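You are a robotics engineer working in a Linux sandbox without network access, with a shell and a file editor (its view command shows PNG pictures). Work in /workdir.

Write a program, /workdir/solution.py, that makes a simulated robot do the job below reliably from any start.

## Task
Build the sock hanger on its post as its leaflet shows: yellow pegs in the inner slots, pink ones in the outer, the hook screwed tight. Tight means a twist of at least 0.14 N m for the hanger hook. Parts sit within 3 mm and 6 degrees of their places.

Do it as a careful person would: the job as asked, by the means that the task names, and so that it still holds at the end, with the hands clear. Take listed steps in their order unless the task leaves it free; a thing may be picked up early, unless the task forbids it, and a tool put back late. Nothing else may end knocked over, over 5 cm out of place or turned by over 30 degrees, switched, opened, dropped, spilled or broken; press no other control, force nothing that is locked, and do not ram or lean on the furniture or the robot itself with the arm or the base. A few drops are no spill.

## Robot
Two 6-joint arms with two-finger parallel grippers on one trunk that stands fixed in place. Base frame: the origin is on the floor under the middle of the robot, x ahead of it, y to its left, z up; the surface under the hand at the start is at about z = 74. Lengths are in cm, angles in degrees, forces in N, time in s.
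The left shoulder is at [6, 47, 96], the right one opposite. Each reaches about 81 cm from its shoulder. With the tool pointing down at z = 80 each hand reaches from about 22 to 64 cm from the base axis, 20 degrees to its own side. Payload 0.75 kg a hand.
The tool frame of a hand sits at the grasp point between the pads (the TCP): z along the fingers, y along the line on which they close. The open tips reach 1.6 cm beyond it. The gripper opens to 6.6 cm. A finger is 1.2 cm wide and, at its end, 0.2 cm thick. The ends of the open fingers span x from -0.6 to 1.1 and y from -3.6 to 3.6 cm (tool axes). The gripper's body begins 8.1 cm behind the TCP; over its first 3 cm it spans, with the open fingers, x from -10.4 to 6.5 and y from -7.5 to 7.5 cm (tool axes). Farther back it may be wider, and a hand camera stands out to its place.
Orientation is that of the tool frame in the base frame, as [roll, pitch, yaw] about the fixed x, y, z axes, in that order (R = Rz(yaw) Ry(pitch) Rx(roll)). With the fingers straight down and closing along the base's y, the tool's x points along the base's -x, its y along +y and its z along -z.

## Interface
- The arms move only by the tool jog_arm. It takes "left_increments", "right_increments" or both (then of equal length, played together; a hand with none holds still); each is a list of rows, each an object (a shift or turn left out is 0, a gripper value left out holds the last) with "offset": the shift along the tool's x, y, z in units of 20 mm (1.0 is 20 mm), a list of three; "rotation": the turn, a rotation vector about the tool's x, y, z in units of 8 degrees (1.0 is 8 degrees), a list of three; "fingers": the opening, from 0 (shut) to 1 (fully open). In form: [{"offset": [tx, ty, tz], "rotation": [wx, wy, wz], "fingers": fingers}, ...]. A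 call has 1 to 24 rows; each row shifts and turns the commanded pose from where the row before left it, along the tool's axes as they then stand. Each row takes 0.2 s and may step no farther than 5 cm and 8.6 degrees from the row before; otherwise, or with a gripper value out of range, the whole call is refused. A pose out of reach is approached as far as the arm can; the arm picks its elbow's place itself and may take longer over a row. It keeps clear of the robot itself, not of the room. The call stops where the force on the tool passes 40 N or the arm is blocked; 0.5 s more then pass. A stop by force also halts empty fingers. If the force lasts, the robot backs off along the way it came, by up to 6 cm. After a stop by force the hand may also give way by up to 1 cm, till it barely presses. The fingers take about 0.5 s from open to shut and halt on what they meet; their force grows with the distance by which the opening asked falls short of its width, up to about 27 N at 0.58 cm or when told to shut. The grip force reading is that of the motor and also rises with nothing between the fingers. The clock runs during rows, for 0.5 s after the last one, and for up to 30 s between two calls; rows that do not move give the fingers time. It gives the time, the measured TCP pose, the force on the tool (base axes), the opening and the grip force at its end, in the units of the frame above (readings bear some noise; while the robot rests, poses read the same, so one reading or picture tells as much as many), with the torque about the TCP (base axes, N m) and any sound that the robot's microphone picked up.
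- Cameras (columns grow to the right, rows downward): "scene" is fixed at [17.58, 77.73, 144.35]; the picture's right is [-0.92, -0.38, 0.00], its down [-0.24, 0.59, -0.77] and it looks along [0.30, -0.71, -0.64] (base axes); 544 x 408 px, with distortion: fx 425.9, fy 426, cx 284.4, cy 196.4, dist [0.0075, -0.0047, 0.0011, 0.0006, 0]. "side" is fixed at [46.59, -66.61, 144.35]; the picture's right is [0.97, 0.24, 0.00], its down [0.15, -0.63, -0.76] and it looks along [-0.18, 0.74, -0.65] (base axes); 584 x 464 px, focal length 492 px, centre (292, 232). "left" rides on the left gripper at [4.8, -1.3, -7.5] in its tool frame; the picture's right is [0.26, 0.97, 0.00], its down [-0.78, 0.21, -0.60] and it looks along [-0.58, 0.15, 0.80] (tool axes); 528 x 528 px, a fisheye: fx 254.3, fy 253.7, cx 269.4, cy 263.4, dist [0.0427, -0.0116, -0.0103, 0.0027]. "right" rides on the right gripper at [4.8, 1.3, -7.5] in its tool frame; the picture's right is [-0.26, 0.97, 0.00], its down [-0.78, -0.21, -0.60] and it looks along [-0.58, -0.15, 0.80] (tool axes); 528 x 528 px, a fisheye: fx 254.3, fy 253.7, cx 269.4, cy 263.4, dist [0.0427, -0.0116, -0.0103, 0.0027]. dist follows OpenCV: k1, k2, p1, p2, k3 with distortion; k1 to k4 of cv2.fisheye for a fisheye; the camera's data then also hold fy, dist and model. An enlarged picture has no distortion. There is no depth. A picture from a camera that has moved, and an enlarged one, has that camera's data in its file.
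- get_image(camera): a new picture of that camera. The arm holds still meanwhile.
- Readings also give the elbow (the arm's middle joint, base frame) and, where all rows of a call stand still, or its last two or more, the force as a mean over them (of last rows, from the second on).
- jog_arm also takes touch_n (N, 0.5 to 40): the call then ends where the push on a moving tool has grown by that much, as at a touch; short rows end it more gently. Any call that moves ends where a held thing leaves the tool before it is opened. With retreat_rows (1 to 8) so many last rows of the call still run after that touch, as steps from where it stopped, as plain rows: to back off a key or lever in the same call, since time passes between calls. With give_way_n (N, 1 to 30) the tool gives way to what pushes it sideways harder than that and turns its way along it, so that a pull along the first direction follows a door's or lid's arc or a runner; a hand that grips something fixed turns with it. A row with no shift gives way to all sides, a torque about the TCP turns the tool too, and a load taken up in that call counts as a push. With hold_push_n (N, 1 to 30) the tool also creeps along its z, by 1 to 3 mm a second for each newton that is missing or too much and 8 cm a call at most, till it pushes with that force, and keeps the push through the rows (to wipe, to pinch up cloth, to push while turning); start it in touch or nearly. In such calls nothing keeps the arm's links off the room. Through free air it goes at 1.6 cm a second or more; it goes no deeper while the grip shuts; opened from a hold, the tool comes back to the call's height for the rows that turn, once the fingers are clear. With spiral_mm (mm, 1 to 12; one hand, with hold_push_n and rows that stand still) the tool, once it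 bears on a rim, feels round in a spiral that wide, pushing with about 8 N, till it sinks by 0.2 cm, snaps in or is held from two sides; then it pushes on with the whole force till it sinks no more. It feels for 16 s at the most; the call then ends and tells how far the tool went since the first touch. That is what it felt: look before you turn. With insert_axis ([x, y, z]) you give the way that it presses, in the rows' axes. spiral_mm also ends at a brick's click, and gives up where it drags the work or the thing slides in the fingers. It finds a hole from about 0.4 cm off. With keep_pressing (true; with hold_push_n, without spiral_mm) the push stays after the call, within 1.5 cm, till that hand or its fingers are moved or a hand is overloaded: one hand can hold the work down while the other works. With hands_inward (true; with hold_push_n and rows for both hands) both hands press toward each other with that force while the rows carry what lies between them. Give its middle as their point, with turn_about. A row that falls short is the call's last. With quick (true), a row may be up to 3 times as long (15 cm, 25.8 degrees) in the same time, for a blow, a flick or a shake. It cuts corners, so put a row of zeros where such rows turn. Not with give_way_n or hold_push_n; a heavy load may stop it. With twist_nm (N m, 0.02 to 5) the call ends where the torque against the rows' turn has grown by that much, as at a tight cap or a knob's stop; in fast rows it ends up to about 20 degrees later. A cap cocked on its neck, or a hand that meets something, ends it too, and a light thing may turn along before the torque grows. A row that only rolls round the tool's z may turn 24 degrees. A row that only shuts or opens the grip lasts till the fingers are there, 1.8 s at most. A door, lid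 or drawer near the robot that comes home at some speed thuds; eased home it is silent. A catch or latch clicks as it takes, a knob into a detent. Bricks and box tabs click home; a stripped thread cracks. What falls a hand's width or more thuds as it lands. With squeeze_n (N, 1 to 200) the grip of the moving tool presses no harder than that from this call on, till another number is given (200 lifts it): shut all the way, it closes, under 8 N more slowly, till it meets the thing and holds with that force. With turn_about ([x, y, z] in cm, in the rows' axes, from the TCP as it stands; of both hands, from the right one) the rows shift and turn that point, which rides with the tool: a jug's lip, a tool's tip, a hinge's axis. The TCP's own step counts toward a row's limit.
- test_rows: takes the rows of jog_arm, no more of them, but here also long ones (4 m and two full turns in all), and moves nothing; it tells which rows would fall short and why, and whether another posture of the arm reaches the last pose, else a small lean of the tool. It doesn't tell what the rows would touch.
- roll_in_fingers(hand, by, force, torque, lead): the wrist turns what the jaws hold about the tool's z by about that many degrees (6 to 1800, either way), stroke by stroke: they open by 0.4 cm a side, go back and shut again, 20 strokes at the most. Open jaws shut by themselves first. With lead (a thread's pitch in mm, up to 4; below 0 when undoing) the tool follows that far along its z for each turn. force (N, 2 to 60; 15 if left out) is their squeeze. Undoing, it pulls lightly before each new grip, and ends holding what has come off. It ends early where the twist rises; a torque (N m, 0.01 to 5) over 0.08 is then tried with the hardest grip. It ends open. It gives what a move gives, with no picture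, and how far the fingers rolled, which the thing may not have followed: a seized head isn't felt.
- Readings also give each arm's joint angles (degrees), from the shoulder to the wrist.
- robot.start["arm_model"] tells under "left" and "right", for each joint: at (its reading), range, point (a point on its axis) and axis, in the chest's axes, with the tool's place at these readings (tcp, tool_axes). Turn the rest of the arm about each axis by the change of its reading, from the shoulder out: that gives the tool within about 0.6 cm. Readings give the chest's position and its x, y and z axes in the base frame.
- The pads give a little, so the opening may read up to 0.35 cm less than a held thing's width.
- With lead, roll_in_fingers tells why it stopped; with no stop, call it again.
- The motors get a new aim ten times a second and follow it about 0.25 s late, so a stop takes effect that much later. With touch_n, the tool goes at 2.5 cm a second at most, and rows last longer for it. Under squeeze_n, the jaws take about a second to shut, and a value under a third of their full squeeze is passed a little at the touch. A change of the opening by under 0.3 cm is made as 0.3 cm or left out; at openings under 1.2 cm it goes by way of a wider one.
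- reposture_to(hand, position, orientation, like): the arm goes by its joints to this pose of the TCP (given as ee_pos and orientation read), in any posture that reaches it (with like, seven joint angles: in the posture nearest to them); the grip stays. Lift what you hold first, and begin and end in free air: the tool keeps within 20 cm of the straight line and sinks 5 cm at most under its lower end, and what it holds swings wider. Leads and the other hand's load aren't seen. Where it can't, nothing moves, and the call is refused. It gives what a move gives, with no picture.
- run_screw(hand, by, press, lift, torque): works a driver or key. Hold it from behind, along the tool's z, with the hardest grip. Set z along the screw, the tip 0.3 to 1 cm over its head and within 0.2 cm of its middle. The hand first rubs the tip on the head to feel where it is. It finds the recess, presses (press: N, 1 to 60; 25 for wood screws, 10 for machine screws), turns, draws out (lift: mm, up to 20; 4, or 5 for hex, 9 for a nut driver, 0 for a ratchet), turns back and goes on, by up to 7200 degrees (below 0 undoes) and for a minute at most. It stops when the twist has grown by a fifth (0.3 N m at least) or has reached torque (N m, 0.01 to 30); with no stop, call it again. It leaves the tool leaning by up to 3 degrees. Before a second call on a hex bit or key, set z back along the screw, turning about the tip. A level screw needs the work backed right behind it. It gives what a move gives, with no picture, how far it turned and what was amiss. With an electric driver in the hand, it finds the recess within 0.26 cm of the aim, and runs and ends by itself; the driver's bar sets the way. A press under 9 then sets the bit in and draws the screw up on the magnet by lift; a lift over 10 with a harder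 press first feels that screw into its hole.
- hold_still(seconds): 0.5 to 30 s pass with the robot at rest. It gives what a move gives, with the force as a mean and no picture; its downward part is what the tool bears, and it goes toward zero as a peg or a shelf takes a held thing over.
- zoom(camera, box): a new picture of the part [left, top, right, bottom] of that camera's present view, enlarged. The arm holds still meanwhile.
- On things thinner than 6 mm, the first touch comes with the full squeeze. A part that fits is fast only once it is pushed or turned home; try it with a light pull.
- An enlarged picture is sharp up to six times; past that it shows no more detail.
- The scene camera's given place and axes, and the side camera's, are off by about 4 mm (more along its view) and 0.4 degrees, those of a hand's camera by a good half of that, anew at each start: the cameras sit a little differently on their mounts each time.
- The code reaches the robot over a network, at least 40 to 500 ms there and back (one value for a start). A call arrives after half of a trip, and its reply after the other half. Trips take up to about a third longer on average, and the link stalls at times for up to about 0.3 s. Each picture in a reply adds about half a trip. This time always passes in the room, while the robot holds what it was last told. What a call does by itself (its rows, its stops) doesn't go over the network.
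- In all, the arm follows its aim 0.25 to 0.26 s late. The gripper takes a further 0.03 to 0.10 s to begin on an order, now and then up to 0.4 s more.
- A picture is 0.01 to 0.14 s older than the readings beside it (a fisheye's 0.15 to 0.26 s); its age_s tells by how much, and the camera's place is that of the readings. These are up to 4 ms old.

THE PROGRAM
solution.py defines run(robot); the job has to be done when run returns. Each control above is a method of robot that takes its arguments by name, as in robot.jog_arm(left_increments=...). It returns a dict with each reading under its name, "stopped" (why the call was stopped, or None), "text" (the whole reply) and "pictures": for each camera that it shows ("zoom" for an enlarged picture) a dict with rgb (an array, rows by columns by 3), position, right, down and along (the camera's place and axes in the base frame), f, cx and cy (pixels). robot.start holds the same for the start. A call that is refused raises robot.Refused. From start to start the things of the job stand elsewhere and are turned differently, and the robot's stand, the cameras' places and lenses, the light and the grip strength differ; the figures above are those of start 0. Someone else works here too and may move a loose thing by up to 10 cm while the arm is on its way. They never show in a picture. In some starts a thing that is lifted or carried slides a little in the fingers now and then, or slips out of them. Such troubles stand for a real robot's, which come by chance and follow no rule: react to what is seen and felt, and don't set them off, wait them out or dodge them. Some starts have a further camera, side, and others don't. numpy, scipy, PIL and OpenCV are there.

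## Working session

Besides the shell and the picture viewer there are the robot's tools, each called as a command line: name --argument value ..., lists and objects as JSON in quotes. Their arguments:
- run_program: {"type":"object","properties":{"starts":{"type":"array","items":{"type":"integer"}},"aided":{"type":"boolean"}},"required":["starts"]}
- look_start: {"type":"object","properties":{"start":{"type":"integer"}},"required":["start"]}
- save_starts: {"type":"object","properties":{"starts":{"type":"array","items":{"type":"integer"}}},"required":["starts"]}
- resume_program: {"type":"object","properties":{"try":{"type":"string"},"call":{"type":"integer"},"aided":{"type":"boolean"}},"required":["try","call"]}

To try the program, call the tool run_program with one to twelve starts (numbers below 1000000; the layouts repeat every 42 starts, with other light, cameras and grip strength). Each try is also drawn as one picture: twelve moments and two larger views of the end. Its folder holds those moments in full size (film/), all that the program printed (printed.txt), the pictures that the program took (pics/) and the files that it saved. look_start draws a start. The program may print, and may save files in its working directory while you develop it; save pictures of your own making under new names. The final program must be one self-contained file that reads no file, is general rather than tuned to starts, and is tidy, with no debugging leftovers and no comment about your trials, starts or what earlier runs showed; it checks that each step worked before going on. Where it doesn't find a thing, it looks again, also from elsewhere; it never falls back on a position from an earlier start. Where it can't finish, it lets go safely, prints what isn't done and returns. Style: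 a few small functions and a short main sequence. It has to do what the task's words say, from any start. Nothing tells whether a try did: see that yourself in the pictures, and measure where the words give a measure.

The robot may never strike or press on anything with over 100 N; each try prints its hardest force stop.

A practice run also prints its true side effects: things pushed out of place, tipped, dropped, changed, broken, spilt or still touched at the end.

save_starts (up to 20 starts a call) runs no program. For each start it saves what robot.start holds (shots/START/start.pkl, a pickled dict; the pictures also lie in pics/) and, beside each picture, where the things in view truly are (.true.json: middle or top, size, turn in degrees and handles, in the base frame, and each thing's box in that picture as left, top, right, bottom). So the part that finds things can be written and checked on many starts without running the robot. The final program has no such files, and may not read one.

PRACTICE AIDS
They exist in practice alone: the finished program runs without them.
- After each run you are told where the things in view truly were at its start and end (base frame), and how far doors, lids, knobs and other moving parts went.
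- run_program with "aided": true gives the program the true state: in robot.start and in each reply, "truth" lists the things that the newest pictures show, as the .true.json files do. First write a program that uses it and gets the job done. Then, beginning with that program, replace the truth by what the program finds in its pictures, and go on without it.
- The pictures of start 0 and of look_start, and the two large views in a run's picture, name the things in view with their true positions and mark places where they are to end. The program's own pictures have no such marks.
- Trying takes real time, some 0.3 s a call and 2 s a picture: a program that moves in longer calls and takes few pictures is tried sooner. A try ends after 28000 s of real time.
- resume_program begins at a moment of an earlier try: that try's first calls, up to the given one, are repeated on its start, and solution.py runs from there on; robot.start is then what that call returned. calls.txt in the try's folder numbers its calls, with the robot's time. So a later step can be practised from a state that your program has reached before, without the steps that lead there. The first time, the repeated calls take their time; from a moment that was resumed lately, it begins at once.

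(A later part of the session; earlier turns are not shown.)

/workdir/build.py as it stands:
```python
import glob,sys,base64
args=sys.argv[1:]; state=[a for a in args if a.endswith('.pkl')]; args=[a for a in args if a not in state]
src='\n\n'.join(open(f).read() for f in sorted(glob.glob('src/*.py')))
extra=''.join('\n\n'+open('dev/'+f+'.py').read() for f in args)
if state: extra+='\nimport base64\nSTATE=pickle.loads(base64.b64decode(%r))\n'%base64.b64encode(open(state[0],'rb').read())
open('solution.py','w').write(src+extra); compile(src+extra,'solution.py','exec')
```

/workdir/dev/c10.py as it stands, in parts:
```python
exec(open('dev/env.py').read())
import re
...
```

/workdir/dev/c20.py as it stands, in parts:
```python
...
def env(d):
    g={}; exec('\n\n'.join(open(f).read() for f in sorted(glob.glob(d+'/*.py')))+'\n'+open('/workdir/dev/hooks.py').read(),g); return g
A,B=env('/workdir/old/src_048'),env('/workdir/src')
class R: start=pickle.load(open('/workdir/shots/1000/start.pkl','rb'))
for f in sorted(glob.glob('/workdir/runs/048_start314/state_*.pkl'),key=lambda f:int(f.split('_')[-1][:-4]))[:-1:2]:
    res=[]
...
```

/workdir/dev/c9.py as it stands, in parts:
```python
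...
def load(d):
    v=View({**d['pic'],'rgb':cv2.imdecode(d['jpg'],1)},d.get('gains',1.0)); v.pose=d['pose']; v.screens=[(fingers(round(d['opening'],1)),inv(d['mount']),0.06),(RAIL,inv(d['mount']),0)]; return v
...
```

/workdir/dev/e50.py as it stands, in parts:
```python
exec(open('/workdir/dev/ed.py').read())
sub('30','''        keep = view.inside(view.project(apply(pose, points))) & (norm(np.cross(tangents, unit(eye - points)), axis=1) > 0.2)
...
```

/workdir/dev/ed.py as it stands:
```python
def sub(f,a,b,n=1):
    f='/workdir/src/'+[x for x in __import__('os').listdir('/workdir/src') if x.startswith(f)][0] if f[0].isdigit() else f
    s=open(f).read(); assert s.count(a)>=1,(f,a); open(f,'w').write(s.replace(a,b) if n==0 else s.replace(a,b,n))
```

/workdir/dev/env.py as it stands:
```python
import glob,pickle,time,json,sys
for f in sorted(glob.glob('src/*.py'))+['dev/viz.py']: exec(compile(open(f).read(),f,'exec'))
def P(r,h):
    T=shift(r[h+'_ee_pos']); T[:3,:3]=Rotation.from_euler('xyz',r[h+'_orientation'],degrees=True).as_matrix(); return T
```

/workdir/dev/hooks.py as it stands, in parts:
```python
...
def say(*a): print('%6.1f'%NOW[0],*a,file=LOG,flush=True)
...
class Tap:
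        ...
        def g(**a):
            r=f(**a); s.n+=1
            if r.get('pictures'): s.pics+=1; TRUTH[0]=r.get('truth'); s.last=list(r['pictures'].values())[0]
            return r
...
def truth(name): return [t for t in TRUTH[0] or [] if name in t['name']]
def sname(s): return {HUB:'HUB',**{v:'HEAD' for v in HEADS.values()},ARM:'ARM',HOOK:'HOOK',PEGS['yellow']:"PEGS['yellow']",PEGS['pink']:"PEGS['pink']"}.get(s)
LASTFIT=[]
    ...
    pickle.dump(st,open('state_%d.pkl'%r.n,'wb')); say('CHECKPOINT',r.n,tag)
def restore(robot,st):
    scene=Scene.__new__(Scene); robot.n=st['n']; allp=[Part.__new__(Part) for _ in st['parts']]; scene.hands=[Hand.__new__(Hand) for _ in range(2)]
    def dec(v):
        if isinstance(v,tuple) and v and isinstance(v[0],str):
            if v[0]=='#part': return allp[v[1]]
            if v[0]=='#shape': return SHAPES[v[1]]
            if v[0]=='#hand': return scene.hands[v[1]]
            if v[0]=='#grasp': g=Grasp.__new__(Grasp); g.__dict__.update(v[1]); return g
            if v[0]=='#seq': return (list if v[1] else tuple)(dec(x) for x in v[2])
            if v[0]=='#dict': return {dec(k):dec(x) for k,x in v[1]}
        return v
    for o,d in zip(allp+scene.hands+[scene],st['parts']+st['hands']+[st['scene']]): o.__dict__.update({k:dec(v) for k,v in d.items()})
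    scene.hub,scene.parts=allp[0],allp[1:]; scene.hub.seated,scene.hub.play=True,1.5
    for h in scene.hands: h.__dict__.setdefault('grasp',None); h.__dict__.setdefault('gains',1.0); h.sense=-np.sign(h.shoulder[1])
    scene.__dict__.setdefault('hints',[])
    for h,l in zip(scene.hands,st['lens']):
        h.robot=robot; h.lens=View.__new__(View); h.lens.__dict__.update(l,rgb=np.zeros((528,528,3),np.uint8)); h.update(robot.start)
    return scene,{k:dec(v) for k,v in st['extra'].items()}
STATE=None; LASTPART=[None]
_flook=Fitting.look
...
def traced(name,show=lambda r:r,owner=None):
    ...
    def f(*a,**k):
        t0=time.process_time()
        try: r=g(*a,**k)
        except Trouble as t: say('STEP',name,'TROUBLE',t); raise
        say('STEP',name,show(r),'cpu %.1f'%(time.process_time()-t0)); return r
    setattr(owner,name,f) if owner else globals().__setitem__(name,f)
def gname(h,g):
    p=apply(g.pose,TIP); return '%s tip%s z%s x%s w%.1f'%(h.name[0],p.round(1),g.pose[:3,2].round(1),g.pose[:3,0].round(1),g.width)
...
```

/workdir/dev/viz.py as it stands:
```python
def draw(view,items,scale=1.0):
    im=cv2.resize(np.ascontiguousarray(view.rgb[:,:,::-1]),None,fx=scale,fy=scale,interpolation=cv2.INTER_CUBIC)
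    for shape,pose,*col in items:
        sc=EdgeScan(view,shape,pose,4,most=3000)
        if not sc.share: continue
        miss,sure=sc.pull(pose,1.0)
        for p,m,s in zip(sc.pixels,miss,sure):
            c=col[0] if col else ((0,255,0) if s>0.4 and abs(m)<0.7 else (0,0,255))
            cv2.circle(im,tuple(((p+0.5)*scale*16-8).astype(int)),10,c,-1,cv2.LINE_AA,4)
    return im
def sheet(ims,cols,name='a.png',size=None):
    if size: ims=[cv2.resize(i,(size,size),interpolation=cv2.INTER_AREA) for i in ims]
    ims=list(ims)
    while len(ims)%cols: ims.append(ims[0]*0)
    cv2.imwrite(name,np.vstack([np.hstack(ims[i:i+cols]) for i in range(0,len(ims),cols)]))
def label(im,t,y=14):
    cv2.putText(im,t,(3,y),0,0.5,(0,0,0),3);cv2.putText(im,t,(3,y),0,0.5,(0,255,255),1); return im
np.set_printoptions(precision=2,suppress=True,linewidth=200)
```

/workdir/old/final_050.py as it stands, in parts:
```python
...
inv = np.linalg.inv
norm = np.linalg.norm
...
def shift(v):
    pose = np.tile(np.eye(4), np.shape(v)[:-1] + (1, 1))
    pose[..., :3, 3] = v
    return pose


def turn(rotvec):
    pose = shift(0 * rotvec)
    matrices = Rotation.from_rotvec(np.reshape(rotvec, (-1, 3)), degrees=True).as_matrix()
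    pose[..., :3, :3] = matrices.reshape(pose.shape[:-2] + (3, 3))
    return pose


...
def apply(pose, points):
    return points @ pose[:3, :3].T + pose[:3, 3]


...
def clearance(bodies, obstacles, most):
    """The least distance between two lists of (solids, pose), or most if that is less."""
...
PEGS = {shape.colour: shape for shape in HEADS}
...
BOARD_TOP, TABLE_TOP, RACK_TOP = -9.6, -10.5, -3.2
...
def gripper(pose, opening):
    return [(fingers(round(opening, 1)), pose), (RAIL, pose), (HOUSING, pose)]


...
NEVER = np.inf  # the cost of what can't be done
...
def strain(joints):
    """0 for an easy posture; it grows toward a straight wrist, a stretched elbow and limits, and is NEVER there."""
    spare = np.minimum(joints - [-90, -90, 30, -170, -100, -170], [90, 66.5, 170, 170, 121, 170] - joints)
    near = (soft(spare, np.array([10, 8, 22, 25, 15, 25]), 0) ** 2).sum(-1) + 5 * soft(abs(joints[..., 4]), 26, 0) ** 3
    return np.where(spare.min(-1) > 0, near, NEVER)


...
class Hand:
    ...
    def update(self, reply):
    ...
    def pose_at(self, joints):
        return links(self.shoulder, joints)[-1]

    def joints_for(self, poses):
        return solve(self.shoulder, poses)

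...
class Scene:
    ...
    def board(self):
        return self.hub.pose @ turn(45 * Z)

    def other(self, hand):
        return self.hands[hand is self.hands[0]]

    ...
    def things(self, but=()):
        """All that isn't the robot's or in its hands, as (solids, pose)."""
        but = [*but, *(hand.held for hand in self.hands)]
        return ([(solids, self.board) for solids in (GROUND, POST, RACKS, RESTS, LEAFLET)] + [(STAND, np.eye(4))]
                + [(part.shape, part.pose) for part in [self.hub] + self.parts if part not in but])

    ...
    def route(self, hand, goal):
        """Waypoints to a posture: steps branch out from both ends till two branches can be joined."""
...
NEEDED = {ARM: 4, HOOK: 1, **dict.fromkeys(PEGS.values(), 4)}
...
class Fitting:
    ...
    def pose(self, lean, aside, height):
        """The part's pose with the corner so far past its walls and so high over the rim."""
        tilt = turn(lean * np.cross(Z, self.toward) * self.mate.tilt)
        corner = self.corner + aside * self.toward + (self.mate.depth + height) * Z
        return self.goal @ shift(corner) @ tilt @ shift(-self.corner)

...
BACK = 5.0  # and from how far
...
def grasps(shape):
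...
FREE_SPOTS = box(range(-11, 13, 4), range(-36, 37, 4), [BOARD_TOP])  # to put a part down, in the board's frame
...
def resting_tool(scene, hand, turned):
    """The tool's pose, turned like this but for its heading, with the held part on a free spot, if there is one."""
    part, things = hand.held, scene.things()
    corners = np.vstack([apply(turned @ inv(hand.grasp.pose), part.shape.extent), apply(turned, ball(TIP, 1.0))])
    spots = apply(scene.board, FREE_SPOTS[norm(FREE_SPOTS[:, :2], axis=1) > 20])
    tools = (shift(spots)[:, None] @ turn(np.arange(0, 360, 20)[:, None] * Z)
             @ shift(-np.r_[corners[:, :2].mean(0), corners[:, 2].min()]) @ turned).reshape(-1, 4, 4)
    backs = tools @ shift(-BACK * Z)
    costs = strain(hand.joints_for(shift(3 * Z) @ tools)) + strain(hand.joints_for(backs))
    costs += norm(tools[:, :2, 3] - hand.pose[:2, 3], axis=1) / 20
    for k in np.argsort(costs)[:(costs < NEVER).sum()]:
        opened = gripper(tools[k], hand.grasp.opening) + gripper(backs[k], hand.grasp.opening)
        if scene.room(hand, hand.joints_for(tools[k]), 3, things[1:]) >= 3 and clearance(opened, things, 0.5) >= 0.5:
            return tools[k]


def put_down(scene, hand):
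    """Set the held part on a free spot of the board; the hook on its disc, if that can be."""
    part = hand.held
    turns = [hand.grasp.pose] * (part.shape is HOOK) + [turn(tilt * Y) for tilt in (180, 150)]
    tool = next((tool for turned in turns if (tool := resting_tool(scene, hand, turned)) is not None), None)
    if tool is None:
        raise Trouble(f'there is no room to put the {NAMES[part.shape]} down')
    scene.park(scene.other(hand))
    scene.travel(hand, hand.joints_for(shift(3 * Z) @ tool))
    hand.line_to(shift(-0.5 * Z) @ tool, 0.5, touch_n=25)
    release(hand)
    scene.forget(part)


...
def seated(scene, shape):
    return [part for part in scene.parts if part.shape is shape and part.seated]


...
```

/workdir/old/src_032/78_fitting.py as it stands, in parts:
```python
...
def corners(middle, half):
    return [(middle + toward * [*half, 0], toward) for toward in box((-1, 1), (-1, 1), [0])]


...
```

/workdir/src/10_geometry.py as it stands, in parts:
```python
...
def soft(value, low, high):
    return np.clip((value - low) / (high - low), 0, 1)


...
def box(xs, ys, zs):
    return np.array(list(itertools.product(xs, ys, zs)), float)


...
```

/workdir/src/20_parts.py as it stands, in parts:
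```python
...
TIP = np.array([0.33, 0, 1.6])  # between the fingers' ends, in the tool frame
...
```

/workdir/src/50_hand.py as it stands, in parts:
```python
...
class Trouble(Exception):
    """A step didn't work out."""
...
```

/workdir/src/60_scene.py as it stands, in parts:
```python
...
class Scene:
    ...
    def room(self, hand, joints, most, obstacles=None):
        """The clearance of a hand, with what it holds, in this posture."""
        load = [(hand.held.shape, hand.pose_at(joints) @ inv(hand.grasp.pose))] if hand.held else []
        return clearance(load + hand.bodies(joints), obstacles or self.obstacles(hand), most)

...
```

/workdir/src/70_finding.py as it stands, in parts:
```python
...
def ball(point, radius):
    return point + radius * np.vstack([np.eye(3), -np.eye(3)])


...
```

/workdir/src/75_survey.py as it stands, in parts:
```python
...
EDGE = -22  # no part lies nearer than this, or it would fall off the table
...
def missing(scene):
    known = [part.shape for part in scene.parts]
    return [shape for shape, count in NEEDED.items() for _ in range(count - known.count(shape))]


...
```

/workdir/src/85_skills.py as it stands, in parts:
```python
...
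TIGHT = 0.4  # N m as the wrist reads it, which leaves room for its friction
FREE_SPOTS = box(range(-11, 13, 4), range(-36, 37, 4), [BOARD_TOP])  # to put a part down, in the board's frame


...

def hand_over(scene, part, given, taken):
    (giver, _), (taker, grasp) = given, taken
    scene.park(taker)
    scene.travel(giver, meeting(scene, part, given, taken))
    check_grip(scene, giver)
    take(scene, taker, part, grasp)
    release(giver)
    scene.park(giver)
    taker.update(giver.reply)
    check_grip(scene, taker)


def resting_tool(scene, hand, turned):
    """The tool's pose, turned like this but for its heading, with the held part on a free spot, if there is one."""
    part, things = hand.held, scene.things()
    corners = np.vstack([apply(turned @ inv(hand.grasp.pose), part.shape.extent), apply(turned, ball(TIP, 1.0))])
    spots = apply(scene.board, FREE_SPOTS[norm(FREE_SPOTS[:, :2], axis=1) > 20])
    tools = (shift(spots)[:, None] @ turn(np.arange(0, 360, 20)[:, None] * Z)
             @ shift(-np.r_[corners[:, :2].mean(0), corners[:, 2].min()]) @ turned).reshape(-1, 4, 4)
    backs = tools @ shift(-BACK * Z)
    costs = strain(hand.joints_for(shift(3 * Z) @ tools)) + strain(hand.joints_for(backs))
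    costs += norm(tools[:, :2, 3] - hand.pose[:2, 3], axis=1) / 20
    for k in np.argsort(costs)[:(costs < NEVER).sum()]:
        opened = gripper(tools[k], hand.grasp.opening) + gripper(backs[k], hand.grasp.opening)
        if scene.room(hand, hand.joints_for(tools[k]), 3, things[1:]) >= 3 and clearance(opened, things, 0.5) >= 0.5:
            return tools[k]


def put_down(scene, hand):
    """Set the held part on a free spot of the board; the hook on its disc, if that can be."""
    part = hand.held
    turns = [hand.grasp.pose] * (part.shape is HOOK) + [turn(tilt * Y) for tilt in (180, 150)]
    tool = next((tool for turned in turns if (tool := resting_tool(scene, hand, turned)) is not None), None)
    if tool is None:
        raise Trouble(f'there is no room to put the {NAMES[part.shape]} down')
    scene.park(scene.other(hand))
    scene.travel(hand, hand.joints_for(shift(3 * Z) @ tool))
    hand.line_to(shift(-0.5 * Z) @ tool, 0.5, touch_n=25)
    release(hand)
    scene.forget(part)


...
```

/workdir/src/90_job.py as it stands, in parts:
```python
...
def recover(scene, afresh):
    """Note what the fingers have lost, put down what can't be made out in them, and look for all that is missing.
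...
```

```bash
cd /workdir && cat dev/ed.py
python - <<'EOF'
exec(open('/workdir/dev/ed.py').read())
sub('85', '''    spots = apply(scene.board, FREE_SPOTS[norm(FREE_SPOTS[:, :2], axis=1) > 20])
    tools = (shift(spots)[:, None] @ turn(np.arange(0, 360, 20)[:, None] * Z)
             @ shift(-np.r_[corners[:, :2].mean(0), corners[:, 2].min()]) @ turned).reshape(-1, 4, 4)
    backs = tools @ shift(-BACK * Z)
    costs = strain(hand.joints_for(shift(3 * Z) @ tools)) + strain(hand.joints_for(backs))
    costs += norm(tools[:, :2, 3] - hand.pose[:2, 3], axis=1) / 20
''', '''    middle = np.r_[(corners.min(0) + corners.max(0))[:2] / 2, corners[:, 2].min()]
    spots = (scene.board @ shift(FREE_SPOTS)[:, None] @ turn(np.arange(0, 360, 20)[:, None] * Z)).reshape(-1, 4, 4)
    tools = spots @ shift(-middle) @ turned
    if clearance(gripper(tools[0], hand.grasp.opening), things[:1], 0.5) < 0.5:
        return None
    backs = tools @ shift(-BACK * Z)
    costs = strain(hand.joints_for(shift(3 * Z) @ tools)) + strain(hand.joints_for(backs))
    costs += norm(tools[:, :2, 3] - hand.pose[:2, 3], axis=1) / 20
    under = norm(spots[:, :2, 3] - scene.board[:2, 3], axis=1) < 20  # the hanger would cover a part there
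    costs[under] += 1 if part.shape is ARM else NEVER
    reach = (inv(scene.board) @ spots)[:, :2, :2] @ (corners - middle)[:, :2].T + (inv(scene.board) @ spots)[:, :2, 3:]
    costs[(abs(reach) > [[15], [40]]).any((1, 2))] = NEVER
''')
sub('85', '''    """Set the held part on a free spot of the board; the hook on its disc, if that can be."""
    part = hand.held
    turns = [hand.grasp.pose] * (part.shape is HOOK) + [turn(tilt * Y) for tilt in (180, 150)]
''', '''    """Lay the held part on a free spot of the board, as flat as can be; the hook rather stands on its disc."""
    def height(turned):
        return np.ptp(apply(turned @ inv(hand.grasp.pose), part.shape.extent)[:, 2]) + turned[2, 2]

    part = hand.held
    leaning = [turn(tilt * Y) @ turn(roll * Z) for tilt in range(120, 180, 15) for roll in range(0, 360, 30)]
    turns = [hand.grasp.pose] * (part.shape is HOOK) + sorted(leaning + [turn(180 * Y)], key=height)
''')
EOF
cat > dev/t_put.py <<'EOF'
exec(open('dev/env.py').read())
import os,types
src=open('dev/hooks.py').read()
def sname(s): return {HUB:'HUB',ARM:'ARM',HOOK:'HOOK',PEGS['yellow']:"PEGS['yellow']",PEGS['pink']:"PEGS['pink']"}.get(s)
SHAPES={'HUB':HUB,'ARM':ARM,'HOOK':HOOK,"PEGS['yellow']":PEGS['yellow'],"PEGS['pink']":PEGS['pink']}
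exec(src[src.index('def restore'):src.index('STATE=None')].replace('h.update(robot.start)','pass'))
class Done(Exception): pass
def trial(scene,hand,part,grasp):
    hand.held,hand.grasp,hand.opening=part,copy.copy(grasp),grasp.width
    hand.joints=hand.target=hand.home; hand.pose=hand.pose_at(hand.home)
    o=scene.other(hand); o.joints=o.target=o.home; o.pose=o.pose_at(o.home); o.held=None
    got=[]
    def line_to(tool,*a,**k): got.append(shift(0.5*Z)@tool); raise Done
    hand.line_to=line_to
    def travel(h,goal): scene.route(h,goal)
    scene.travel=travel
    t0=time.process_time()
    try: put_down(scene,hand)
    except Done: pass
    except Trouble as t: hand.held=None; return str(t),time.process_time()-t0
    hand.held=None
    c=apply(inv(scene.board)@got[0]@inv(grasp.pose),part.shape.extent)
    return (c[:,2].min()-BOARD_TOP,c[:,2].max()-BOARD_TOP,c[:,0].min(),abs(c[:,1]).max(),norm(c[:,:2].mean(0))),time.process_time()-t0
rng=np.random.default_rng(int(sys.argv[1])); runs=sorted(glob.glob('runs/049*')+glob.glob('runs/048*'))
for it in range(int(sys.argv[2])):
    r=runs[rng.integers(len(runs))]; sts=sorted(glob.glob(r+'/state_*.pkl'),key=lambda f:int(f.split('_')[-1][:-4]))[1:-1]
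    f=sts[rng.integers(len(sts)) if it%2 else rng.integers(4)]
    scene,_=restore(types.SimpleNamespace(),pickle.load(open(f,'rb')))
    shape=next(s for s,n in NEEDED.items() if len(seated(scene,s))<n)
    loose=[p for p in scene.parts if p.shape is shape and not p.seated]
    if not loose: continue
    gs=[g for g in grasps(shape) if g.risk<3 or rng.random()<0.05]; g=gs[rng.integers(len(gs))]; hand=scene.hands[rng.integers(2)]
    res,cpu=trial(scene,hand,loose[0],g)
    print(sname(shape)[:9],hand.name[0],'lean %d w%.1f'%(g.lean,g.width),res if isinstance(res,str) else 'low %.1f top %.1f xmin %.0f |y| %.0f r %.0f'%res,'cpu %.1f'%cpu,flush=True)
EOF
nproc; for s in 1 2 3; do OMP_NUM_THREADS=1 python dev/t_put.py $s 30 > /tmp/put$s.txt 2>&1 & done; wait; cat /tmp/put?.txt | sort
```

```text
def sub(f,a,b,n=1):
    f='/workdir/src/'+[x for x in __import__('os').listdir('/workdir/src') if x.startswith(f)][0] if f[0].isdigit() else f
    s=open(f).read(); assert s.count(a)>=1,(f,a); open(f,'w').write(s.replace(a,b) if n==0 else s.replace(a,b,n))
2
ARM l lean -15 w1.6 low 0.0 top 2.4 xmin -14 |y| 15 r 15 cpu 0.4
ARM l lean -15 w2.2 low 1.2 top 4.2 xmin -13 |y| 21 r 18 cpu 0.2
ARM l lean -30 w1.0 low 0.3 top 2.5 xmin -14 |y| 22 r 21 cpu 0.1
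ARM l lean -30 w1.0 low 0.3 top 2.5 xmin -2 |y| 17 r 17 cpu 0.3
ARM l lean -30 w1.4 low 0.0 top 2.6 xmin -12 |y| 14 r 10 cpu 0.3
ARM l lean -30 w2.2 low 0.0 top 3.0 xmin -13 |y| 19 r 16 cpu 0.2
ARM l lean -30 w2.2 low 0.4 top 3.4 xmin -14 |y| 11 r 11 cpu 0.7
ARM l lean -45 w2.2 low 0.2 top 8.6 xmin -14 |y| 11 r 12 cpu 2.5
ARM l lean -45 w2.3 low -0.0 top 3.3 xmin -13 |y| 13 r 10 cpu 1.5
ARM l lean -60 w2.2 low 0.0 top 4.5 xmin -14 |y| 21 r 21 cpu 0.9
ARM l lean -75 w2.2 low 0.0 top 7.7 xmin -9 |y| 19 r 14 cpu 1.9
ARM l lean -90 w2.2 low -0.0 top 7.7 xmin -12 |y| 17 r 14 cpu 0.2
ARM l lean 0 w2.2 low 0.0 top 3.0 xmin -13 |y| 15 r 13 cpu 0.2
ARM l lean 0 w2.2 low 1.4 top 4.4 xmin -10 |y| 19 r 16 cpu 0.3
ARM l lean 15 w2.2 low 0.0 top 3.0 xmin -6 |y| 21 r 20 cpu 0.1
ARM l lean 15 w2.2 low 1.2 top 4.2 xmin -13 |y| 19 r 16 cpu 0.2
ARM l lean 15 w2.2 low 1.2 top 4.2 xmin -14 |y| 19 r 18 cpu 0.2
ARM l lean 30 w1.0 low 0.3 top 2.5 xmin -14 |y| 20 r 18 cpu 0.3
ARM l lean 30 w1.6 low 0.0 top 3.0 xmin -2 |y| 22 r 21 cpu 0.4
ARM l lean 30 w2.2 low 0.0 top 3.0 xmin -6 |y| 19 r 16 cpu 0.3
ARM l lean 30 w2.2 low 0.9 top 3.9 xmin -13 |y| 19 r 16 cpu 0.2
ARM l lean 45 w1.4 low 0.0 top 6.1 xmin -10 |y| 22 r 20 cpu 0.6
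ARM l lean 75 w2.2 low -0.0 top 6.4 xmin -6 |y| 11 r 8 cpu 0.5
ARM l lean 90 w2.2 low 0.0 top 7.7 xmin -6 |y| 19 r 16 cpu 0.2
ARM r lean -15 w1.6 low 0.4 top 2.6 xmin -14 |y| 9 r 10 cpu 0.3
ARM r lean -15 w2.2 low 0.0 top 3.6 xmin -13 |y| 11 r 12 cpu 2.6
ARM r lean -15 w2.2 low 0.0 top 3.6 xmin -13 |y| 7 r 11 cpu 3.1
ARM r lean -15 w2.2 low 0.6 top 3.6 xmin -13 |y| 15 r 14 cpu 0.3
ARM r lean -15 w2.2 low 0.6 top 3.6 xmin -14 |y| 15 r 14 cpu 0.3
ARM r lean -30 w2.2 low 0.4 top 3.4 xmin -13 |y| 19 r 16 cpu 0.3
ARM r lean -30 w2.2 low 0.9 top 3.9 xmin -14 |y| 11 r 11 cpu 0.3
ARM r lean -45 w1.0 low 0.0 top 3.3 xmin -13 |y| 7 r 11 cpu 0.4
ARM r lean -45 w1.4 low 0.0 top 3.1 xmin -10 |y| 11 r 7 cpu 1.0
ARM r lean -45 w2.2 low 0.0 top 3.0 xmin -10 |y| 13 r 12 cpu 0.3
ARM r lean -45 w3.4 low 0.0 top 3.2 xmin -14 |y| 14 r 13 cpu 0.7
ARM r lean -60 w1.0 low -0.0 top 7.3 xmin -9 |y| 39 r 33 cpu 1.9
ARM r lean -60 w2.2 low 0.0 top 4.5 xmin -10 |y| 13 r 12 cpu 0.3
ARM r lean -60 w2.2 low 0.0 top 4.5 xmin -14 |y| 15 r 14 cpu 0.2
ARM r lean -75 w1.0 low 0.0 top 5.7 xmin -10 |y| 14 r 12 cpu 0.4
ARM r lean -75 w1.0 low 0.0 top 6.3 xmin -12 |y| 7 r 11 cpu 0.5
ARM r lean -90 w2.2 low -0.0 top 7.7 xmin -6 |y| 13 r 12 cpu 0.3
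ARM r lean -90 w3.4 low 0.0 top 4.9 xmin -13 |y| 7 r 11 cpu 0.7
ARM r lean 0 w1.0 low 0.8 top 3.0 xmin -13 |y| 16 r 14 cpu 0.3
ARM r lean 0 w2.2 low 0.0 top 5.2 xmin -14 |y| 11 r 12 cpu 3.0
ARM r lean 0 w2.2 low 0.0 top 6.2 xmin 8 |y| 15 r 12 cpu 6.5
ARM r lean 0 w2.2 low 0.9 top 5.2 xmin -12 |y| 39 r 34 cpu 2.0
ARM r lean 15 w1.6 low 0.0 top 3.0 xmin -13 |y| 16 r 14 cpu 0.9
ARM r lean 30 w1.0 low 0.3 top 2.5 xmin -14 |y| 12 r 11 cpu 0.3
ARM r lean 30 w1.6 low 0.0 top 3.3 xmin -14 |y| 10 r 11 cpu 2.0
ARM r lean 30 w2.2 low 0.0 top 4.0 xmin -15 |y| 11 r 12 cpu 1.8
ARM r lean 30 w2.2 low 0.0 top 4.1 xmin -15 |y| 15 r 13 cpu 0.7
ARM r lean 30 w2.2 low 0.0 top 4.1 xmin -15 |y| 15 r 14 cpu 0.8
ARM r lean 30 w2.2 low 0.9 top 3.9 xmin -14 |y| 13 r 14 cpu 0.3
ARM r lean 30 w2.2 low 0.9 top 3.9 xmin -14 |y| 15 r 14 cpu 0.2
ARM r lean 45 w2.2 low 0.0 top 13.3 xmin -14 |y| 40 r 38 cpu 9.2
ARM r lean 45 w3.4 low 0.0 top 3.0 xmin -6 |y| 12 r 8 cpu 0.6
ARM r lean 75 w1.0 low 0.0 top 6.3 xmin -14 |y| 39 r 34 cpu 0.5
ARM r lean 75 w4.6 low 0.0 top 4.6 xmin -10 |y| 10 r 8 cpu 1.0
ARM r lean 90 w2.2 low 0.0 top 7.7 xmin -10 |y| 15 r 12 cpu 0.2
ARM r lean 90 w2.2 low 0.0 top 7.7 xmin -13 |y| 7 r 11 cpu 0.3
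ARM r lean 90 w2.2 low 0.0 top 8.9 xmin -13 |y| 13 r 11 cpu 1.6
PEGS['pin l lean -30 w1.4 low 0.0 top 4.7 xmin -10 |y| 21 r 21 cpu 1.0
PEGS['pin l lean -30 w1.5 low 0.0 top 2.9 xmin -10 |y| 31 r 28 cpu 0.6
PEGS['pin l lean -37 w1.0 low -0.0 top 5.2 xmin 2 |y| 22 r 21 cpu 2.8
PEGS['pin l lean -45 w1.0 low 0.0 top 3.8 xmin 1 |y| 21 r 20 cpu 0.8
PEGS['pin l lean 7 w2.2 low 0.0 top 5.6 xmin -10 |y| 21 r 22 cpu 2.1
PEGS['pin r lean -15 w1.4 low 0.0 top 3.3 xmin -12 |y| 40 r 40 cpu 0.1
PEGS['pin r lean -15 w2.7 low 1.0 top 2.4 xmin -14 |y| 38 r 36 cpu 0.1
PEGS['pin r lean -22 w1.0 low 0.0 top 3.9 xmin -12 |y| 40 r 40 cpu 0.1
PEGS['pin r lean -45 w1.0 low 0.5 top 3.8 xmin -13 |y| 35 r 32 cpu 0.1
PEGS['pin r lean -67 w1.4 low 0.0 top 2.6 xmin -12 |y| 40 r 40 cpu 0.1
PEGS['pin r lean -7 w2.2 low -0.0 top 4.6 xmin -13 |y| 39 r 40 cpu 0.3
PEGS['pin r lean 60 w2.2 low 0.1 top 1.5 xmin -13 |y| 39 r 40 cpu 0.0
PEGS['pin r lean 90 w1.0 low 0.3 top 2.5 xmin -14 |y| 35 r 32 cpu 0.0
PEGS['yel l lean -22 w1.5 low 0.1 top 6.6 xmin -5 |y| 22 r 21 cpu 1.0
PEGS['yel l lean 0 w1.5 low 0.4 top 7.4 xmin -4 |y| 21 r 20 cpu 1.0
PEGS['yel l lean 15 w1.5 low 0.0 top 4.5 xmin -14 |y| 30 r 29 cpu 0.6
PEGS['yel l lean 30 w1.4 low 0.0 top 4.7 xmin 6 |y| 21 r 21 cpu 0.9
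PEGS['yel l lean 75 w1.5 low 0.4 top 2.0 xmin -2 |y| 21 r 20 cpu 0.6
PEGS['yel l lean 82 w2.2 low 0.0 top 2.0 xmin 2 |y| 22 r 19 cpu 0.3
PEGS['yel r lean -15 w1.4 low 0.0 top 3.3 xmin -12 |y| 40 r 40 cpu 0.1
PEGS['yel r lean -45 w1.0 low 0.0 top 2.2 xmin -13 |y| 35 r 32 cpu 0.1
PEGS['yel r lean -52 w1.5 low 0.0 top 4.1 xmin -14 |y| 39 r 39 cpu 1.3
PEGS['yel r lean -7 w1.5 low 0.0 top 6.9 xmin -9 |y| 29 r 29 cpu 2.4
PEGS['yel r lean -82 w1.4 low 0.2 top 2.6 xmin -14 |y| 38 r 39 cpu 0.1
PEGS['yel r lean -90 w1.5 low 0.3 top 1.7 xmin -12 |y| 40 r 35 cpu 0.1
PEGS['yel r lean -90 w1.5 low 0.7 top 2.1 xmin -14 |y| 34 r 34 cpu 0.0
PEGS['yel r lean 37 w1.5 low 0.0 top 3.7 xmin -13 |y| 40 r 40 cpu 0.1
PEGS['yel r lean 75 w1.0 low 0.3 top 2.5 xmin -13 |y| 39 r 36 cpu 0.1
PEGS['yel r lean 75 w1.0 low 0.3 top 2.5 xmin -13 |y| 39 r 40 cpu 0.0
```

```bash
cd /workdir && python - <<'EOF'
s=open('src/85_skills.py').read()
a=s.index('def resting_tool'); b=s.index('def put_down')
s=s[:a]+'''def spot_costs(shape, spots, corners):
    """A part is to rest on the board, back from the edge as far as it may topple, and not under the hanger."""
    x, y, z = np.swapaxes(spots[:, :3, :3] @ corners.T + spots[:, :3, 3:], 0, 1)
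    safe = (abs(x).max(1) < 15) & (abs(y).max(1) < 40) & (x.min(1) - (shape is not HOOK) * np.ptp(z) > EDGE + 2)
    under = soft(norm(spots[:, :2, 3], axis=1), 20, 8)
    return np.where(safe & ((under == 0) | (shape is ARM)), 2 * under, NEVER)


def resting_tool(scene, hand, turned):
    """The tool's pose, turned like this but for its heading, with the held part on a free spot, if there is one."""
    part, things, opening = hand.held, scene.things(), hand.grasp.opening
    corners = np.vstack([apply(turned @ inv(hand.grasp.pose), part.shape.extent), apply(turned, ball(TIP, 1.0))])
    foot = np.r_[(corners.min(0) + corners.max(0))[:2] / 2, corners[:, 2].min()]
    if any(apply(pose, solids.extent)[:, 2].min() < foot[2] - 0.4 for solids, pose in gripper(turned, opening)):
        return None
    tools = scene.board @ FREE_SPOTS @ shift(-foot) @ turned
    backs = tools @ shift(-BACK * Z)
    costs = strain(hand.joints_for(shift(3 * Z) @ tools)) + strain(hand.joints_for(backs))
    costs += norm(tools[:, :2, 3] - hand.pose[:2, 3], axis=1) / 20 + spot_costs(part.shape, FREE_SPOTS, corners - foot)
    for k in np.argsort(costs)[:(costs < NEVER).sum()]:
        opened = gripper(tools[k], opening) + gripper(backs[k], opening)
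        if scene.room(hand, hand.joints_for(tools[k]), 3, things[1:]) >= 3 and clearance(opened, things, 0.5) >= 0.5:
            return tools[k]


'''+s[b:]
s=s.replace('''FREE_SPOTS = box(range(-11, 13, 4), range(-36, 37, 4), [BOARD_TOP])  # to put a part down, in the board's frame
''','''FREE_SPOTS = (shift(box(range(-11, 14, 4), range(-36, 37, 4), [BOARD_TOP]))[:, None]  # in the board's frame
              @ turn(np.arange(0, 360, 15)[:, None] * Z)).reshape(-1, 4, 4)
''')
open('src/85_skills.py','w').write(s)
EOF
awk 'length>120' src/*.py; for s in 1 2; do OMP_NUM_THREADS=1 python dev/t_put.py $s 70 > /tmp/put$s.txt 2>&1 & done; wait; cat /tmp/put[12].txt | wc -l; cat /tmp/put[12].txt | awk '!/top/ || $9>6.5 || $NF>5' | sort; cat /tmp/put[12].txt | grep HOOK
cat > dev/x19.py <<'EOF'
# forced put-downs, to try the recovery
RNG=np.random.default_rng(5); DONE=[0]; _inst2=install
def install(scene,shape):
    _inst2(scene,shape); DONE[0]=0
def forcing(name):
    g=globals()[name]
    def f(scene,part,*a):
        g(scene,part,*a)
        if part.shape is not HOOK and not DONE[0] and RNG.random()<(0.5 if part.shape is ARM else 0.15):
            DONE[0]=1; hand=next(h for h in scene.hands if h.held); say('STEP FORCED',gname(hand,hand.grasp))
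            recover(scene,True)
            new=scene.parts[-1]; say('STEP landed',sname(new.shape),apply(inv(scene.board)@new.pose,new.shape.middle),'missing',len(missing(scene)))
            raise Trouble('forced')
    globals()[name]=f
forcing('pick_up'); forcing('hand_over')
_pd=put_down
def put_down(scene,hand):
    lt=hand.line_to
    def line_to(pose,*a,**k):
        if k.get('touch_n'):
            c=apply(inv(scene.board)@shift(0.5*Z)@pose@inv(hand.grasp.pose),hand.held.shape.extent); say('STEP laying at',c.mean(0).round(1),'top %.1f'%(c[:,2].max()-BOARD_TOP))
        return lt(pose,*a,**k)
    hand.line_to=line_to
    try: _pd(scene,hand)
    finally: del hand.line_to
EOF
```

```text
140
ARM l lean -45 w2.2 low 0.4 top 8.1 xmin 12 |y| 23 r 21 cpu 4.7
ARM l lean -75 w2.2 low 0.0 top 7.3 xmin 11 |y| 11 r 13 cpu 1.5
ARM l lean -75 w2.2 low 0.0 top 7.7 xmin -12 |y| 23 r 20 cpu 2.0
ARM l lean -90 w2.2 low 0.0 top 8.6 xmin -9 |y| 21 r 16 cpu 0.7
ARM l lean 90 w1.0 low 0.0 top 8.6 xmin -9 |y| 11 r 9 cpu 1.0
ARM r lean -60 w2.2 low -0.0 top 7.7 xmin -12 |y| 39 r 34 cpu 3.3
ARM r lean -60 w2.2 low 0.0 top 10.2 xmin 6 |y| 14 r 12 cpu 4.2
ARM r lean -75 w2.2 low 0.0 top 7.3 xmin -13 |y| 22 r 18 cpu 1.3
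ARM r lean -90 w2.2 low -0.0 top 7.7 xmin -6 |y| 13 r 12 cpu 0.3
ARM r lean -90 w2.2 low 0.0 top 7.7 xmin -11 |y| 10 r 8 cpu 1.3
ARM r lean 0 w2.2 low 0.0 top 5.0 xmin 6 |y| 15 r 12 cpu 7.1
ARM r lean 60 w2.2 low 0.0 top 8.1 xmin -9 |y| 38 r 33 cpu 3.7
ARM r lean 75 w1.0 low 0.0 top 7.0 xmin -13 |y| 39 r 34 cpu 1.4
ARM r lean 90 w2.2 low 0.0 top 12.4 xmin -5 |y| 17 r 12 cpu 6.7
ARM r lean 90 w2.2 low 0.0 top 7.7 xmin -10 |y| 15 r 12 cpu 0.3
ARM r lean 90 w2.3 low 0.0 top 8.0 xmin -10 |y| 14 r 12 cpu 0.3
HOOK l lean 75 w2.7 low 0.0 top 7.2 xmin -4 |y| 23 r 20 cpu 5.9
HOOK r lean -45 w2.7 low 0.0 top 10.1 xmin -14 |y| 39 r 37 cpu 0.1
PEGS['yel l lean -22 w1.5 low 0.2 top 6.4 xmin -8 |y| 23 r 23 cpu 5.4
PEGS['yel l lean 0 w1.5 low 0.4 top 7.4 xmin -4 |y| 21 r 20 cpu 8.7
HOOK r lean -45 w2.7 low 0.0 top 10.1 xmin -14 |y| 39 r 37 cpu 0.1
HOOK r lean -60 w0.6 low 0.0 top 5.6 xmin -15 |y| 37 r 33 cpu 0.1
HOOK r lean 75 w0.8 low 0.0 top 5.6 xmin -15 |y| 37 r 33 cpu 0.1
HOOK l lean 75 w2.7 low 0.0 top 7.2 xmin -4 |y| 23 r 20 cpu 5.9
HOOK r lean 90 w2.7 low 0.0 top 5.6 xmin -14 |y| 37 r 34 cpu 0.1
HOOK r lean -60 w0.6 low 0.0 top 5.5 xmin -15 |y| 37 r 33 cpu 0.1
```

```bash
cd /workdir && python build.py hooks x18 x19
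```

```text
(no output)
```

run_program --starts '[338,306,311,314,319,328]' --aided true

```text
start 338: the program ran to its end; ended at 1618 s after 978 calls; force stops 0; side effects: none; picture: runs/053_start338/film.png
truly, at the start (base frame, cm): hanger arm middle [70.6, 27.5, 75.5], turned 82.0 degrees; hanger arm middle [63.1, -0.3, 75.5], turned -94.0 degrees; hanger arm middle [46.2, 25.3, 76.8], turned -90.0 degrees; hanger arm middle [33.6, 30.4, 75.1], turned -112.0 degrees; yellow peg middle [57.7, -25.0, 79.0], turned -90.0 degrees; yellow peg middle [57.7, -35.0, 79.0], turned -90.0 degrees; yellow peg middle [49.7, -40.0, 79.0], turned -90.0 degrees; yellow peg middle [49.7, -30.0, 79.0], turned -90.0 degrees; pink peg middle [57.7, -30.0, 79.0], turned -90.0 degrees; pink peg middle [57.7, -40.0, 79.0], turned -90.0 degrees; pink peg middle [49.7, -25.0, 79.0], turned -90.0 degrees; pink peg middle [49.7, -35.0, 79.0], turned -90.0 degrees; hanger hook middle [36.6, -30.0, 77.2], turned 157.0 degrees; hanger hub middle [50.2, -4.0, 83.4], turned -45.0 degrees; sock hanger board middle [50.7, -4.0, 77.8], turned -90.0 degrees
truly, at the end (base frame, cm): hanger arm middle [44.3, -9.8, 84.0], turned -135.0 degrees; hanger arm middle [55.8, -9.8, 84.0], turned -45.0 degrees; hanger arm middle [44.3, 1.7, 84.0], turned 135.0 degrees; hanger arm middle [55.8, 1.7, 84.0], turned 45.0 degrees; yellow peg middle [44.6, -9.6, 83.2], turned -135.0 degrees; yellow peg middle [55.5, -9.7, 83.2], turned -45.0 degrees; yellow peg middle [44.5, 1.4, 83.2], turned -44.0 degrees; yellow peg middle [55.6, 1.4, 83.2], turned 45.0 degrees; pink peg middle [40.7, 5.2, 83.2], turned -46.0 degrees; pink peg middle [59.4, -13.5, 83.2], turned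 -45.0 degrees; pink peg middle [40.7, -13.4, 83.2], turned -135.0 degrees; pink peg middle [59.4, 5.3, 83.2], turned 44.0 degrees; hanger hook middle [50.0, -4.1, 90.6], turned 162.0 degrees
4144 cpu 291 real 2224

start 306: the program ran to its end; ended at 1808 s after 1015 calls; force stops 0; side effects: none; picture: runs/053_start306/film.png
truly, at the start (base frame, cm): hanger arm middle [67.0, 30.5, 75.1], turned -5.0 degrees; hanger arm middle [41.0, 21.3, 76.0], turned -83.0 degrees; hanger arm middle [56.6, 20.5, 76.0], turned -107.0 degrees; hanger arm middle [41.4, -3.8, 75.5], turned -109.0 degrees; yellow peg middle [57.7, -25.0, 79.0], turned -90.0 degrees; yellow peg middle [57.7, -35.0, 79.0], turned -90.0 degrees; yellow peg middle [49.7, -40.0, 79.0], turned -90.0 degrees; yellow peg middle [49.7, -30.0, 79.0], turned -90.0 degrees; pink peg middle [57.7, -30.0, 79.0], turned -90.0 degrees; pink peg middle [57.7, -40.0, 79.0], turned -90.0 degrees; pink peg middle [49.7, -25.0, 79.0], turned -90.0 degrees; pink peg middle [49.7, -35.0, 79.0], turned -90.0 degrees; hanger hook middle [44.8, -33.5, 77.5], turned -36.0 degrees; hanger hub middle [50.2, -4.0, 83.4], turned -45.0 degrees; sock hanger board middle [50.7, -4.0, 77.8], turned -90.0 degrees
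truly, at the end (base frame, cm): hanger arm middle [44.2, 1.8, 84.0], turned 135.0 degrees; hanger arm middle [44.3, -9.8, 84.0], turned -135.0 degrees; hanger arm middle [55.8, 1.8, 84.0], turned 46.0 degrees; hanger arm middle [55.7, -9.8, 84.0], turned -45.0 degrees; yellow peg middle [44.5, -9.5, 83.2], turned 45.0 degrees; yellow peg middle [55.5, -9.5, 83.2], turned -45.0 degrees; yellow peg middle [44.5, 1.5, 83.2], turned -45.0 degrees; yellow peg middle [55.5, 1.5, 83.2], turned 45.0 degrees; pink peg middle [40.7, -13.3, 83.2], turned 45.0 degrees; pink peg middle [59.3, -13.4, 83.2], turned -45.0 degrees; pink peg middle [59.2, 5.4, 83.2], turned 46.0 degrees; pink peg middle [40.7, 5.4, 83.2], turned -46.0 degrees; hanger hook middle [50.0, -4.0, 90.6], turned 161.0 degrees
4144 cpu 268 real 2445

start 311: the program ran to its end; ended at 1808 s after 1143 calls; force stops 0; side effects: none; picture: runs/053_start311/film.png
truly, at the start (base frame, cm): hanger arm middle [56.5, 16.2, 76.4], turned 88.0 degrees; hanger arm middle [45.4, -2.3, 75.5], turned -154.0 degrees; hanger arm middle [46.0, 21.8, 76.8], turned 116.0 degrees; hanger arm middle [43.4, 7.9, 75.5], turned 6.0 degrees; yellow peg middle [57.7, -30.0, 79.0], turned -90.0 degrees; yellow peg middle [57.7, -40.0, 79.0], turned -90.0 degrees; yellow peg middle [49.7, -45.0, 79.0], turned -90.0 degrees; yellow peg middle [49.7, -35.0, 79.0], turned -90.0 degrees; pink peg middle [57.7, -35.0, 79.0], turned -90.0 degrees; pink peg middle [57.7, -45.0, 79.0], turned -90.0 degrees; pink peg middle [49.7, -30.0, 79.0], turned -90.0 degrees; pink peg middle [49.7, -40.0, 79.0], turned -90.0 degrees; hanger hook middle [33.4, -32.9, 76.9], turned 129.0 degrees; hanger hub middle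 [50.2, -9.0, 83.4], turned -45.0 degrees; sock hanger board middle [50.7, -9.0, 77.8], turned -90.0 degrees
truly, at the end (base frame, cm): hanger arm middle [44.4, -14.8, 84.0], turned -134.0 degrees; hanger arm middle [55.9, -3.2, 84.0], turned 45.0 degrees; hanger arm middle [44.3, -3.2, 84.0], turned 136.0 degrees; hanger arm middle [55.9, -14.8, 84.0], turned -45.0 degrees; yellow peg middle [44.7, -14.5, 83.2], turned -134.0 degrees; yellow peg middle [55.6, -14.6, 83.2], turned -45.0 degrees; yellow peg middle [55.6, -3.5, 83.2], turned 45.0 degrees; yellow peg middle [44.6, -3.6, 83.2], turned -45.0 degrees; pink peg middle [59.4, 0.3, 83.2], turned 45.0 degrees; pink peg middle [40.8, -18.4, 83.2], turned -135.0 degrees; pink peg middle [59.4, -18.4, 83.2], turned -48.0 degrees; pink peg middle [40.7, 0.3, 83.2], turned -44.0 degrees; hanger hook middle [50.1, -9.0, 90.6], turned 143.0 degrees; hanger hub middle [50.1, -9.0, 83.4], turned -45.0 degrees
4144 cpu 344 real 2564

start 314: the program ran to its end; ended at 1896 s after 1153 calls; force stops 0; side effects: none; picture: runs/053_start314/film.png
truly, at the start (base frame, cm): hanger arm middle [60.9, 26.9, 76.0], turned -48.0 degrees; hanger arm middle [43.5, 10.8, 75.5], turned -20.0 degrees; hanger arm middle [43.6, 37.3, 76.4], turned 95.0 degrees; hanger arm middle [34.5, 20.0, 75.5], turned -12.0 degrees; yellow peg middle [52.7, -20.0, 79.0], turned -90.0 degrees; yellow peg middle [52.7, -30.0, 79.0], turned -90.0 degrees; yellow peg middle [44.7, -35.0, 79.0], turned -90.0 degrees; yellow peg middle [44.7, -25.0, 79.0], turned -90.0 degrees; pink peg middle [52.7, -25.0, 79.0], turned -90.0 degrees; pink peg middle [52.7, -35.0, 79.0], turned -90.0 degrees; pink peg middle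 [44.7, -20.0, 79.0], turned -90.0 degrees; pink peg middle [44.7, -30.0, 79.0], turned -90.0 degrees; hanger hook middle [30.2, -22.9, 77.5], turned 97.0 degrees; hanger hub middle [45.2, 1.0, 83.4], turned -45.0 degrees; sock hanger board middle [45.7, 1.0, 77.8], turned -90.0 degrees
truly, at the end (base frame, cm): hanger arm middle [39.5, -4.8, 84.0], turned -135.0 degrees; hanger arm middle [51.1, -4.8, 84.0], turned -44.0 degrees; hanger arm middle [39.4, 6.7, 84.0], turned 136.0 degrees; hanger arm middle [51.0, 6.8, 84.0], turned 45.0 degrees; yellow peg middle [50.7, 6.6, 83.2], turned -135.0 degrees; yellow peg middle [50.8, -4.5, 83.2], turned -43.0 degrees; yellow peg middle [39.8, -4.5, 83.2], turned 45.0 degrees; yellow peg middle [39.7, 6.4, 83.2], turned -45.0 degrees; pink peg middle [54.7, -8.3, 83.2], turned -44.0 degrees; pink peg middle [36.0, -8.4, 83.2], turned -135.0 degrees; pink peg middle [54.6, 10.3, 83.2], turned -133.0 degrees; pink peg middle [35.8, 10.1, 83.2], turned -45.0 degrees; hanger hook middle [45.2, 1.0, 90.6], turned 162.0 degrees
4144 cpu 326 real 2518

start 319: the program ran to its end; ended at 1604 s after 999 calls; force stops 0; side effects: none; picture: runs/053_start319/film.png
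truly, at the start (base frame, cm): hanger arm middle [40.5, 21.1, 75.5], turned -137.0 degrees; hanger arm middle [61.9, 25.5, 75.4], turned 8.0 degrees; hanger arm middle [52.8, 40.7, 75.5], turned -170.0 degrees; hanger arm middle [33.9, 40.1, 74.7], turned 73.0 degrees; yellow peg middle [57.7, -20.0, 79.0], turned -90.0 degrees; yellow peg middle [57.7, -30.0, 79.0], turned -90.0 degrees; yellow peg middle [49.7, -35.0, 79.0], turned -90.0 degrees; yellow peg middle [49.7, -25.0, 79.0], turned -90.0 degrees; pink peg middle [57.7, -25.0, 79.0], turned -90.0 degrees; pink peg middle [57.7, -35.0, 79.0], turned -90.0 degrees; pink peg middle [49.7, -20.0, 79.0], turned -90.0 degrees; pink peg middle [49.7, -30.0, 79.0], turned -90.0 degrees; hanger hook middle [36.0, -22.1, 77.5], turned -138.0 degrees; hanger hub middle [50.2, 1.0, 83.4], turned -45.0 degrees; sock hanger board middle [50.7, 1.0, 77.8], turned -90.0 degrees
truly, at the end (base frame, cm): hanger arm middle [56.1, -4.8, 84.0], turned -44.0 degrees; hanger arm middle [44.3, 6.6, 84.0], turned 136.0 degrees; hanger arm middle [56.0, 6.8, 84.0], turned 45.0 degrees; hanger arm middle [44.5, -4.8, 84.0], turned -135.0 degrees; yellow peg middle [44.8, -4.6, 83.2], turned -133.0 degrees; yellow peg middle [55.8, -4.6, 83.2], turned -44.0 degrees; yellow peg middle [44.7, 6.4, 83.2], turned -43.0 degrees; yellow peg middle [55.8, 6.4, 83.2], turned -136.0 degrees; pink peg middle [40.7, 10.2, 83.2], turned -44.0 degrees; pink peg middle [40.9, -8.5, 83.2], turned 46.0 degrees; pink peg middle [59.7, -8.4, 83.2], turned -45.0 degrees; pink peg middle [59.6, 10.3, 83.2], turned 45.0 degrees; hanger hook middle [50.2, 1.0, 90.6], turned 143.0 degrees
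4144 cpu 297 real 2159

start 328: the program ran to its end; ended at 1850 s after 1069 calls; force stops 0; side effects: none; picture: runs/053_start328/film.png
truly, at the start (base frame, cm): hanger arm middle [48.9, 28.8, 76.8], turned 180.0 degrees; hanger arm middle [41.3, 35.3, 75.5], turned 0.0 degrees; hanger arm middle [39.6, 18.8, 76.0], turned -65.0 degrees; hanger arm middle [31.7, 5.0, 75.5], turned -99.0 degrees; yellow peg middle [47.7, -25.0, 79.0], turned -90.0 degrees; yellow peg middle [47.7, -35.0, 79.0], turned -90.0 degrees; yellow peg middle [39.7, -40.0, 79.0], turned -90.0 degrees; yellow peg middle [39.7, -30.0, 79.0], turned -90.0 degrees; pink peg middle [47.7, -30.0, 79.0], turned -90.0 degrees; pink peg middle [47.7, -40.0, 79.0], turned -90.0 degrees; pink peg middle [39.7, -25.0, 79.0], turned -90.0 degrees; pink peg middle [39.7, -35.0, 79.0], turned -90.0 degrees; hanger hook middle [22.5, -29.5, 76.9], turned -110.0 degrees; hanger hub middle [40.2, -4.0, 83.4], turned -45.0 degrees; sock hanger board middle [40.7, -4.0, 77.8], turned -90.0 degrees
truly, at the end (base frame, cm): hanger arm middle [45.9, 1.8, 84.0], turned 45.0 degrees; hanger arm middle [34.5, -9.8, 84.0], turned -135.0 degrees; hanger arm middle [34.4, 1.8, 84.0], turned 136.0 degrees; hanger arm middle [46.0, -9.7, 84.0], turned -45.0 degrees; yellow peg middle [34.6, 1.5, 83.2], turned -45.0 degrees; yellow peg middle [45.7, -9.4, 83.2], turned -45.0 degrees; yellow peg middle [45.6, 1.5, 83.2], turned 45.0 degrees; yellow peg middle [34.7, -9.4, 83.2], turned 46.0 degrees; pink peg middle [49.5, 5.4, 83.2], turned -135.0 degrees; pink peg middle [49.6, -13.2, 83.2], turned -47.0 degrees; pink peg middle [30.7, 5.3, 83.2], turned -45.0 degrees; pink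 peg middle [31.0, -13.4, 83.2], turned 45.0 degrees; hanger hook middle [40.2, -3.9, 90.6], turned -3.0 degrees; hanger hub middle [40.2, -3.9, 83.4], turned -45.0 degrees
4144 cpu 350 real 2567
```

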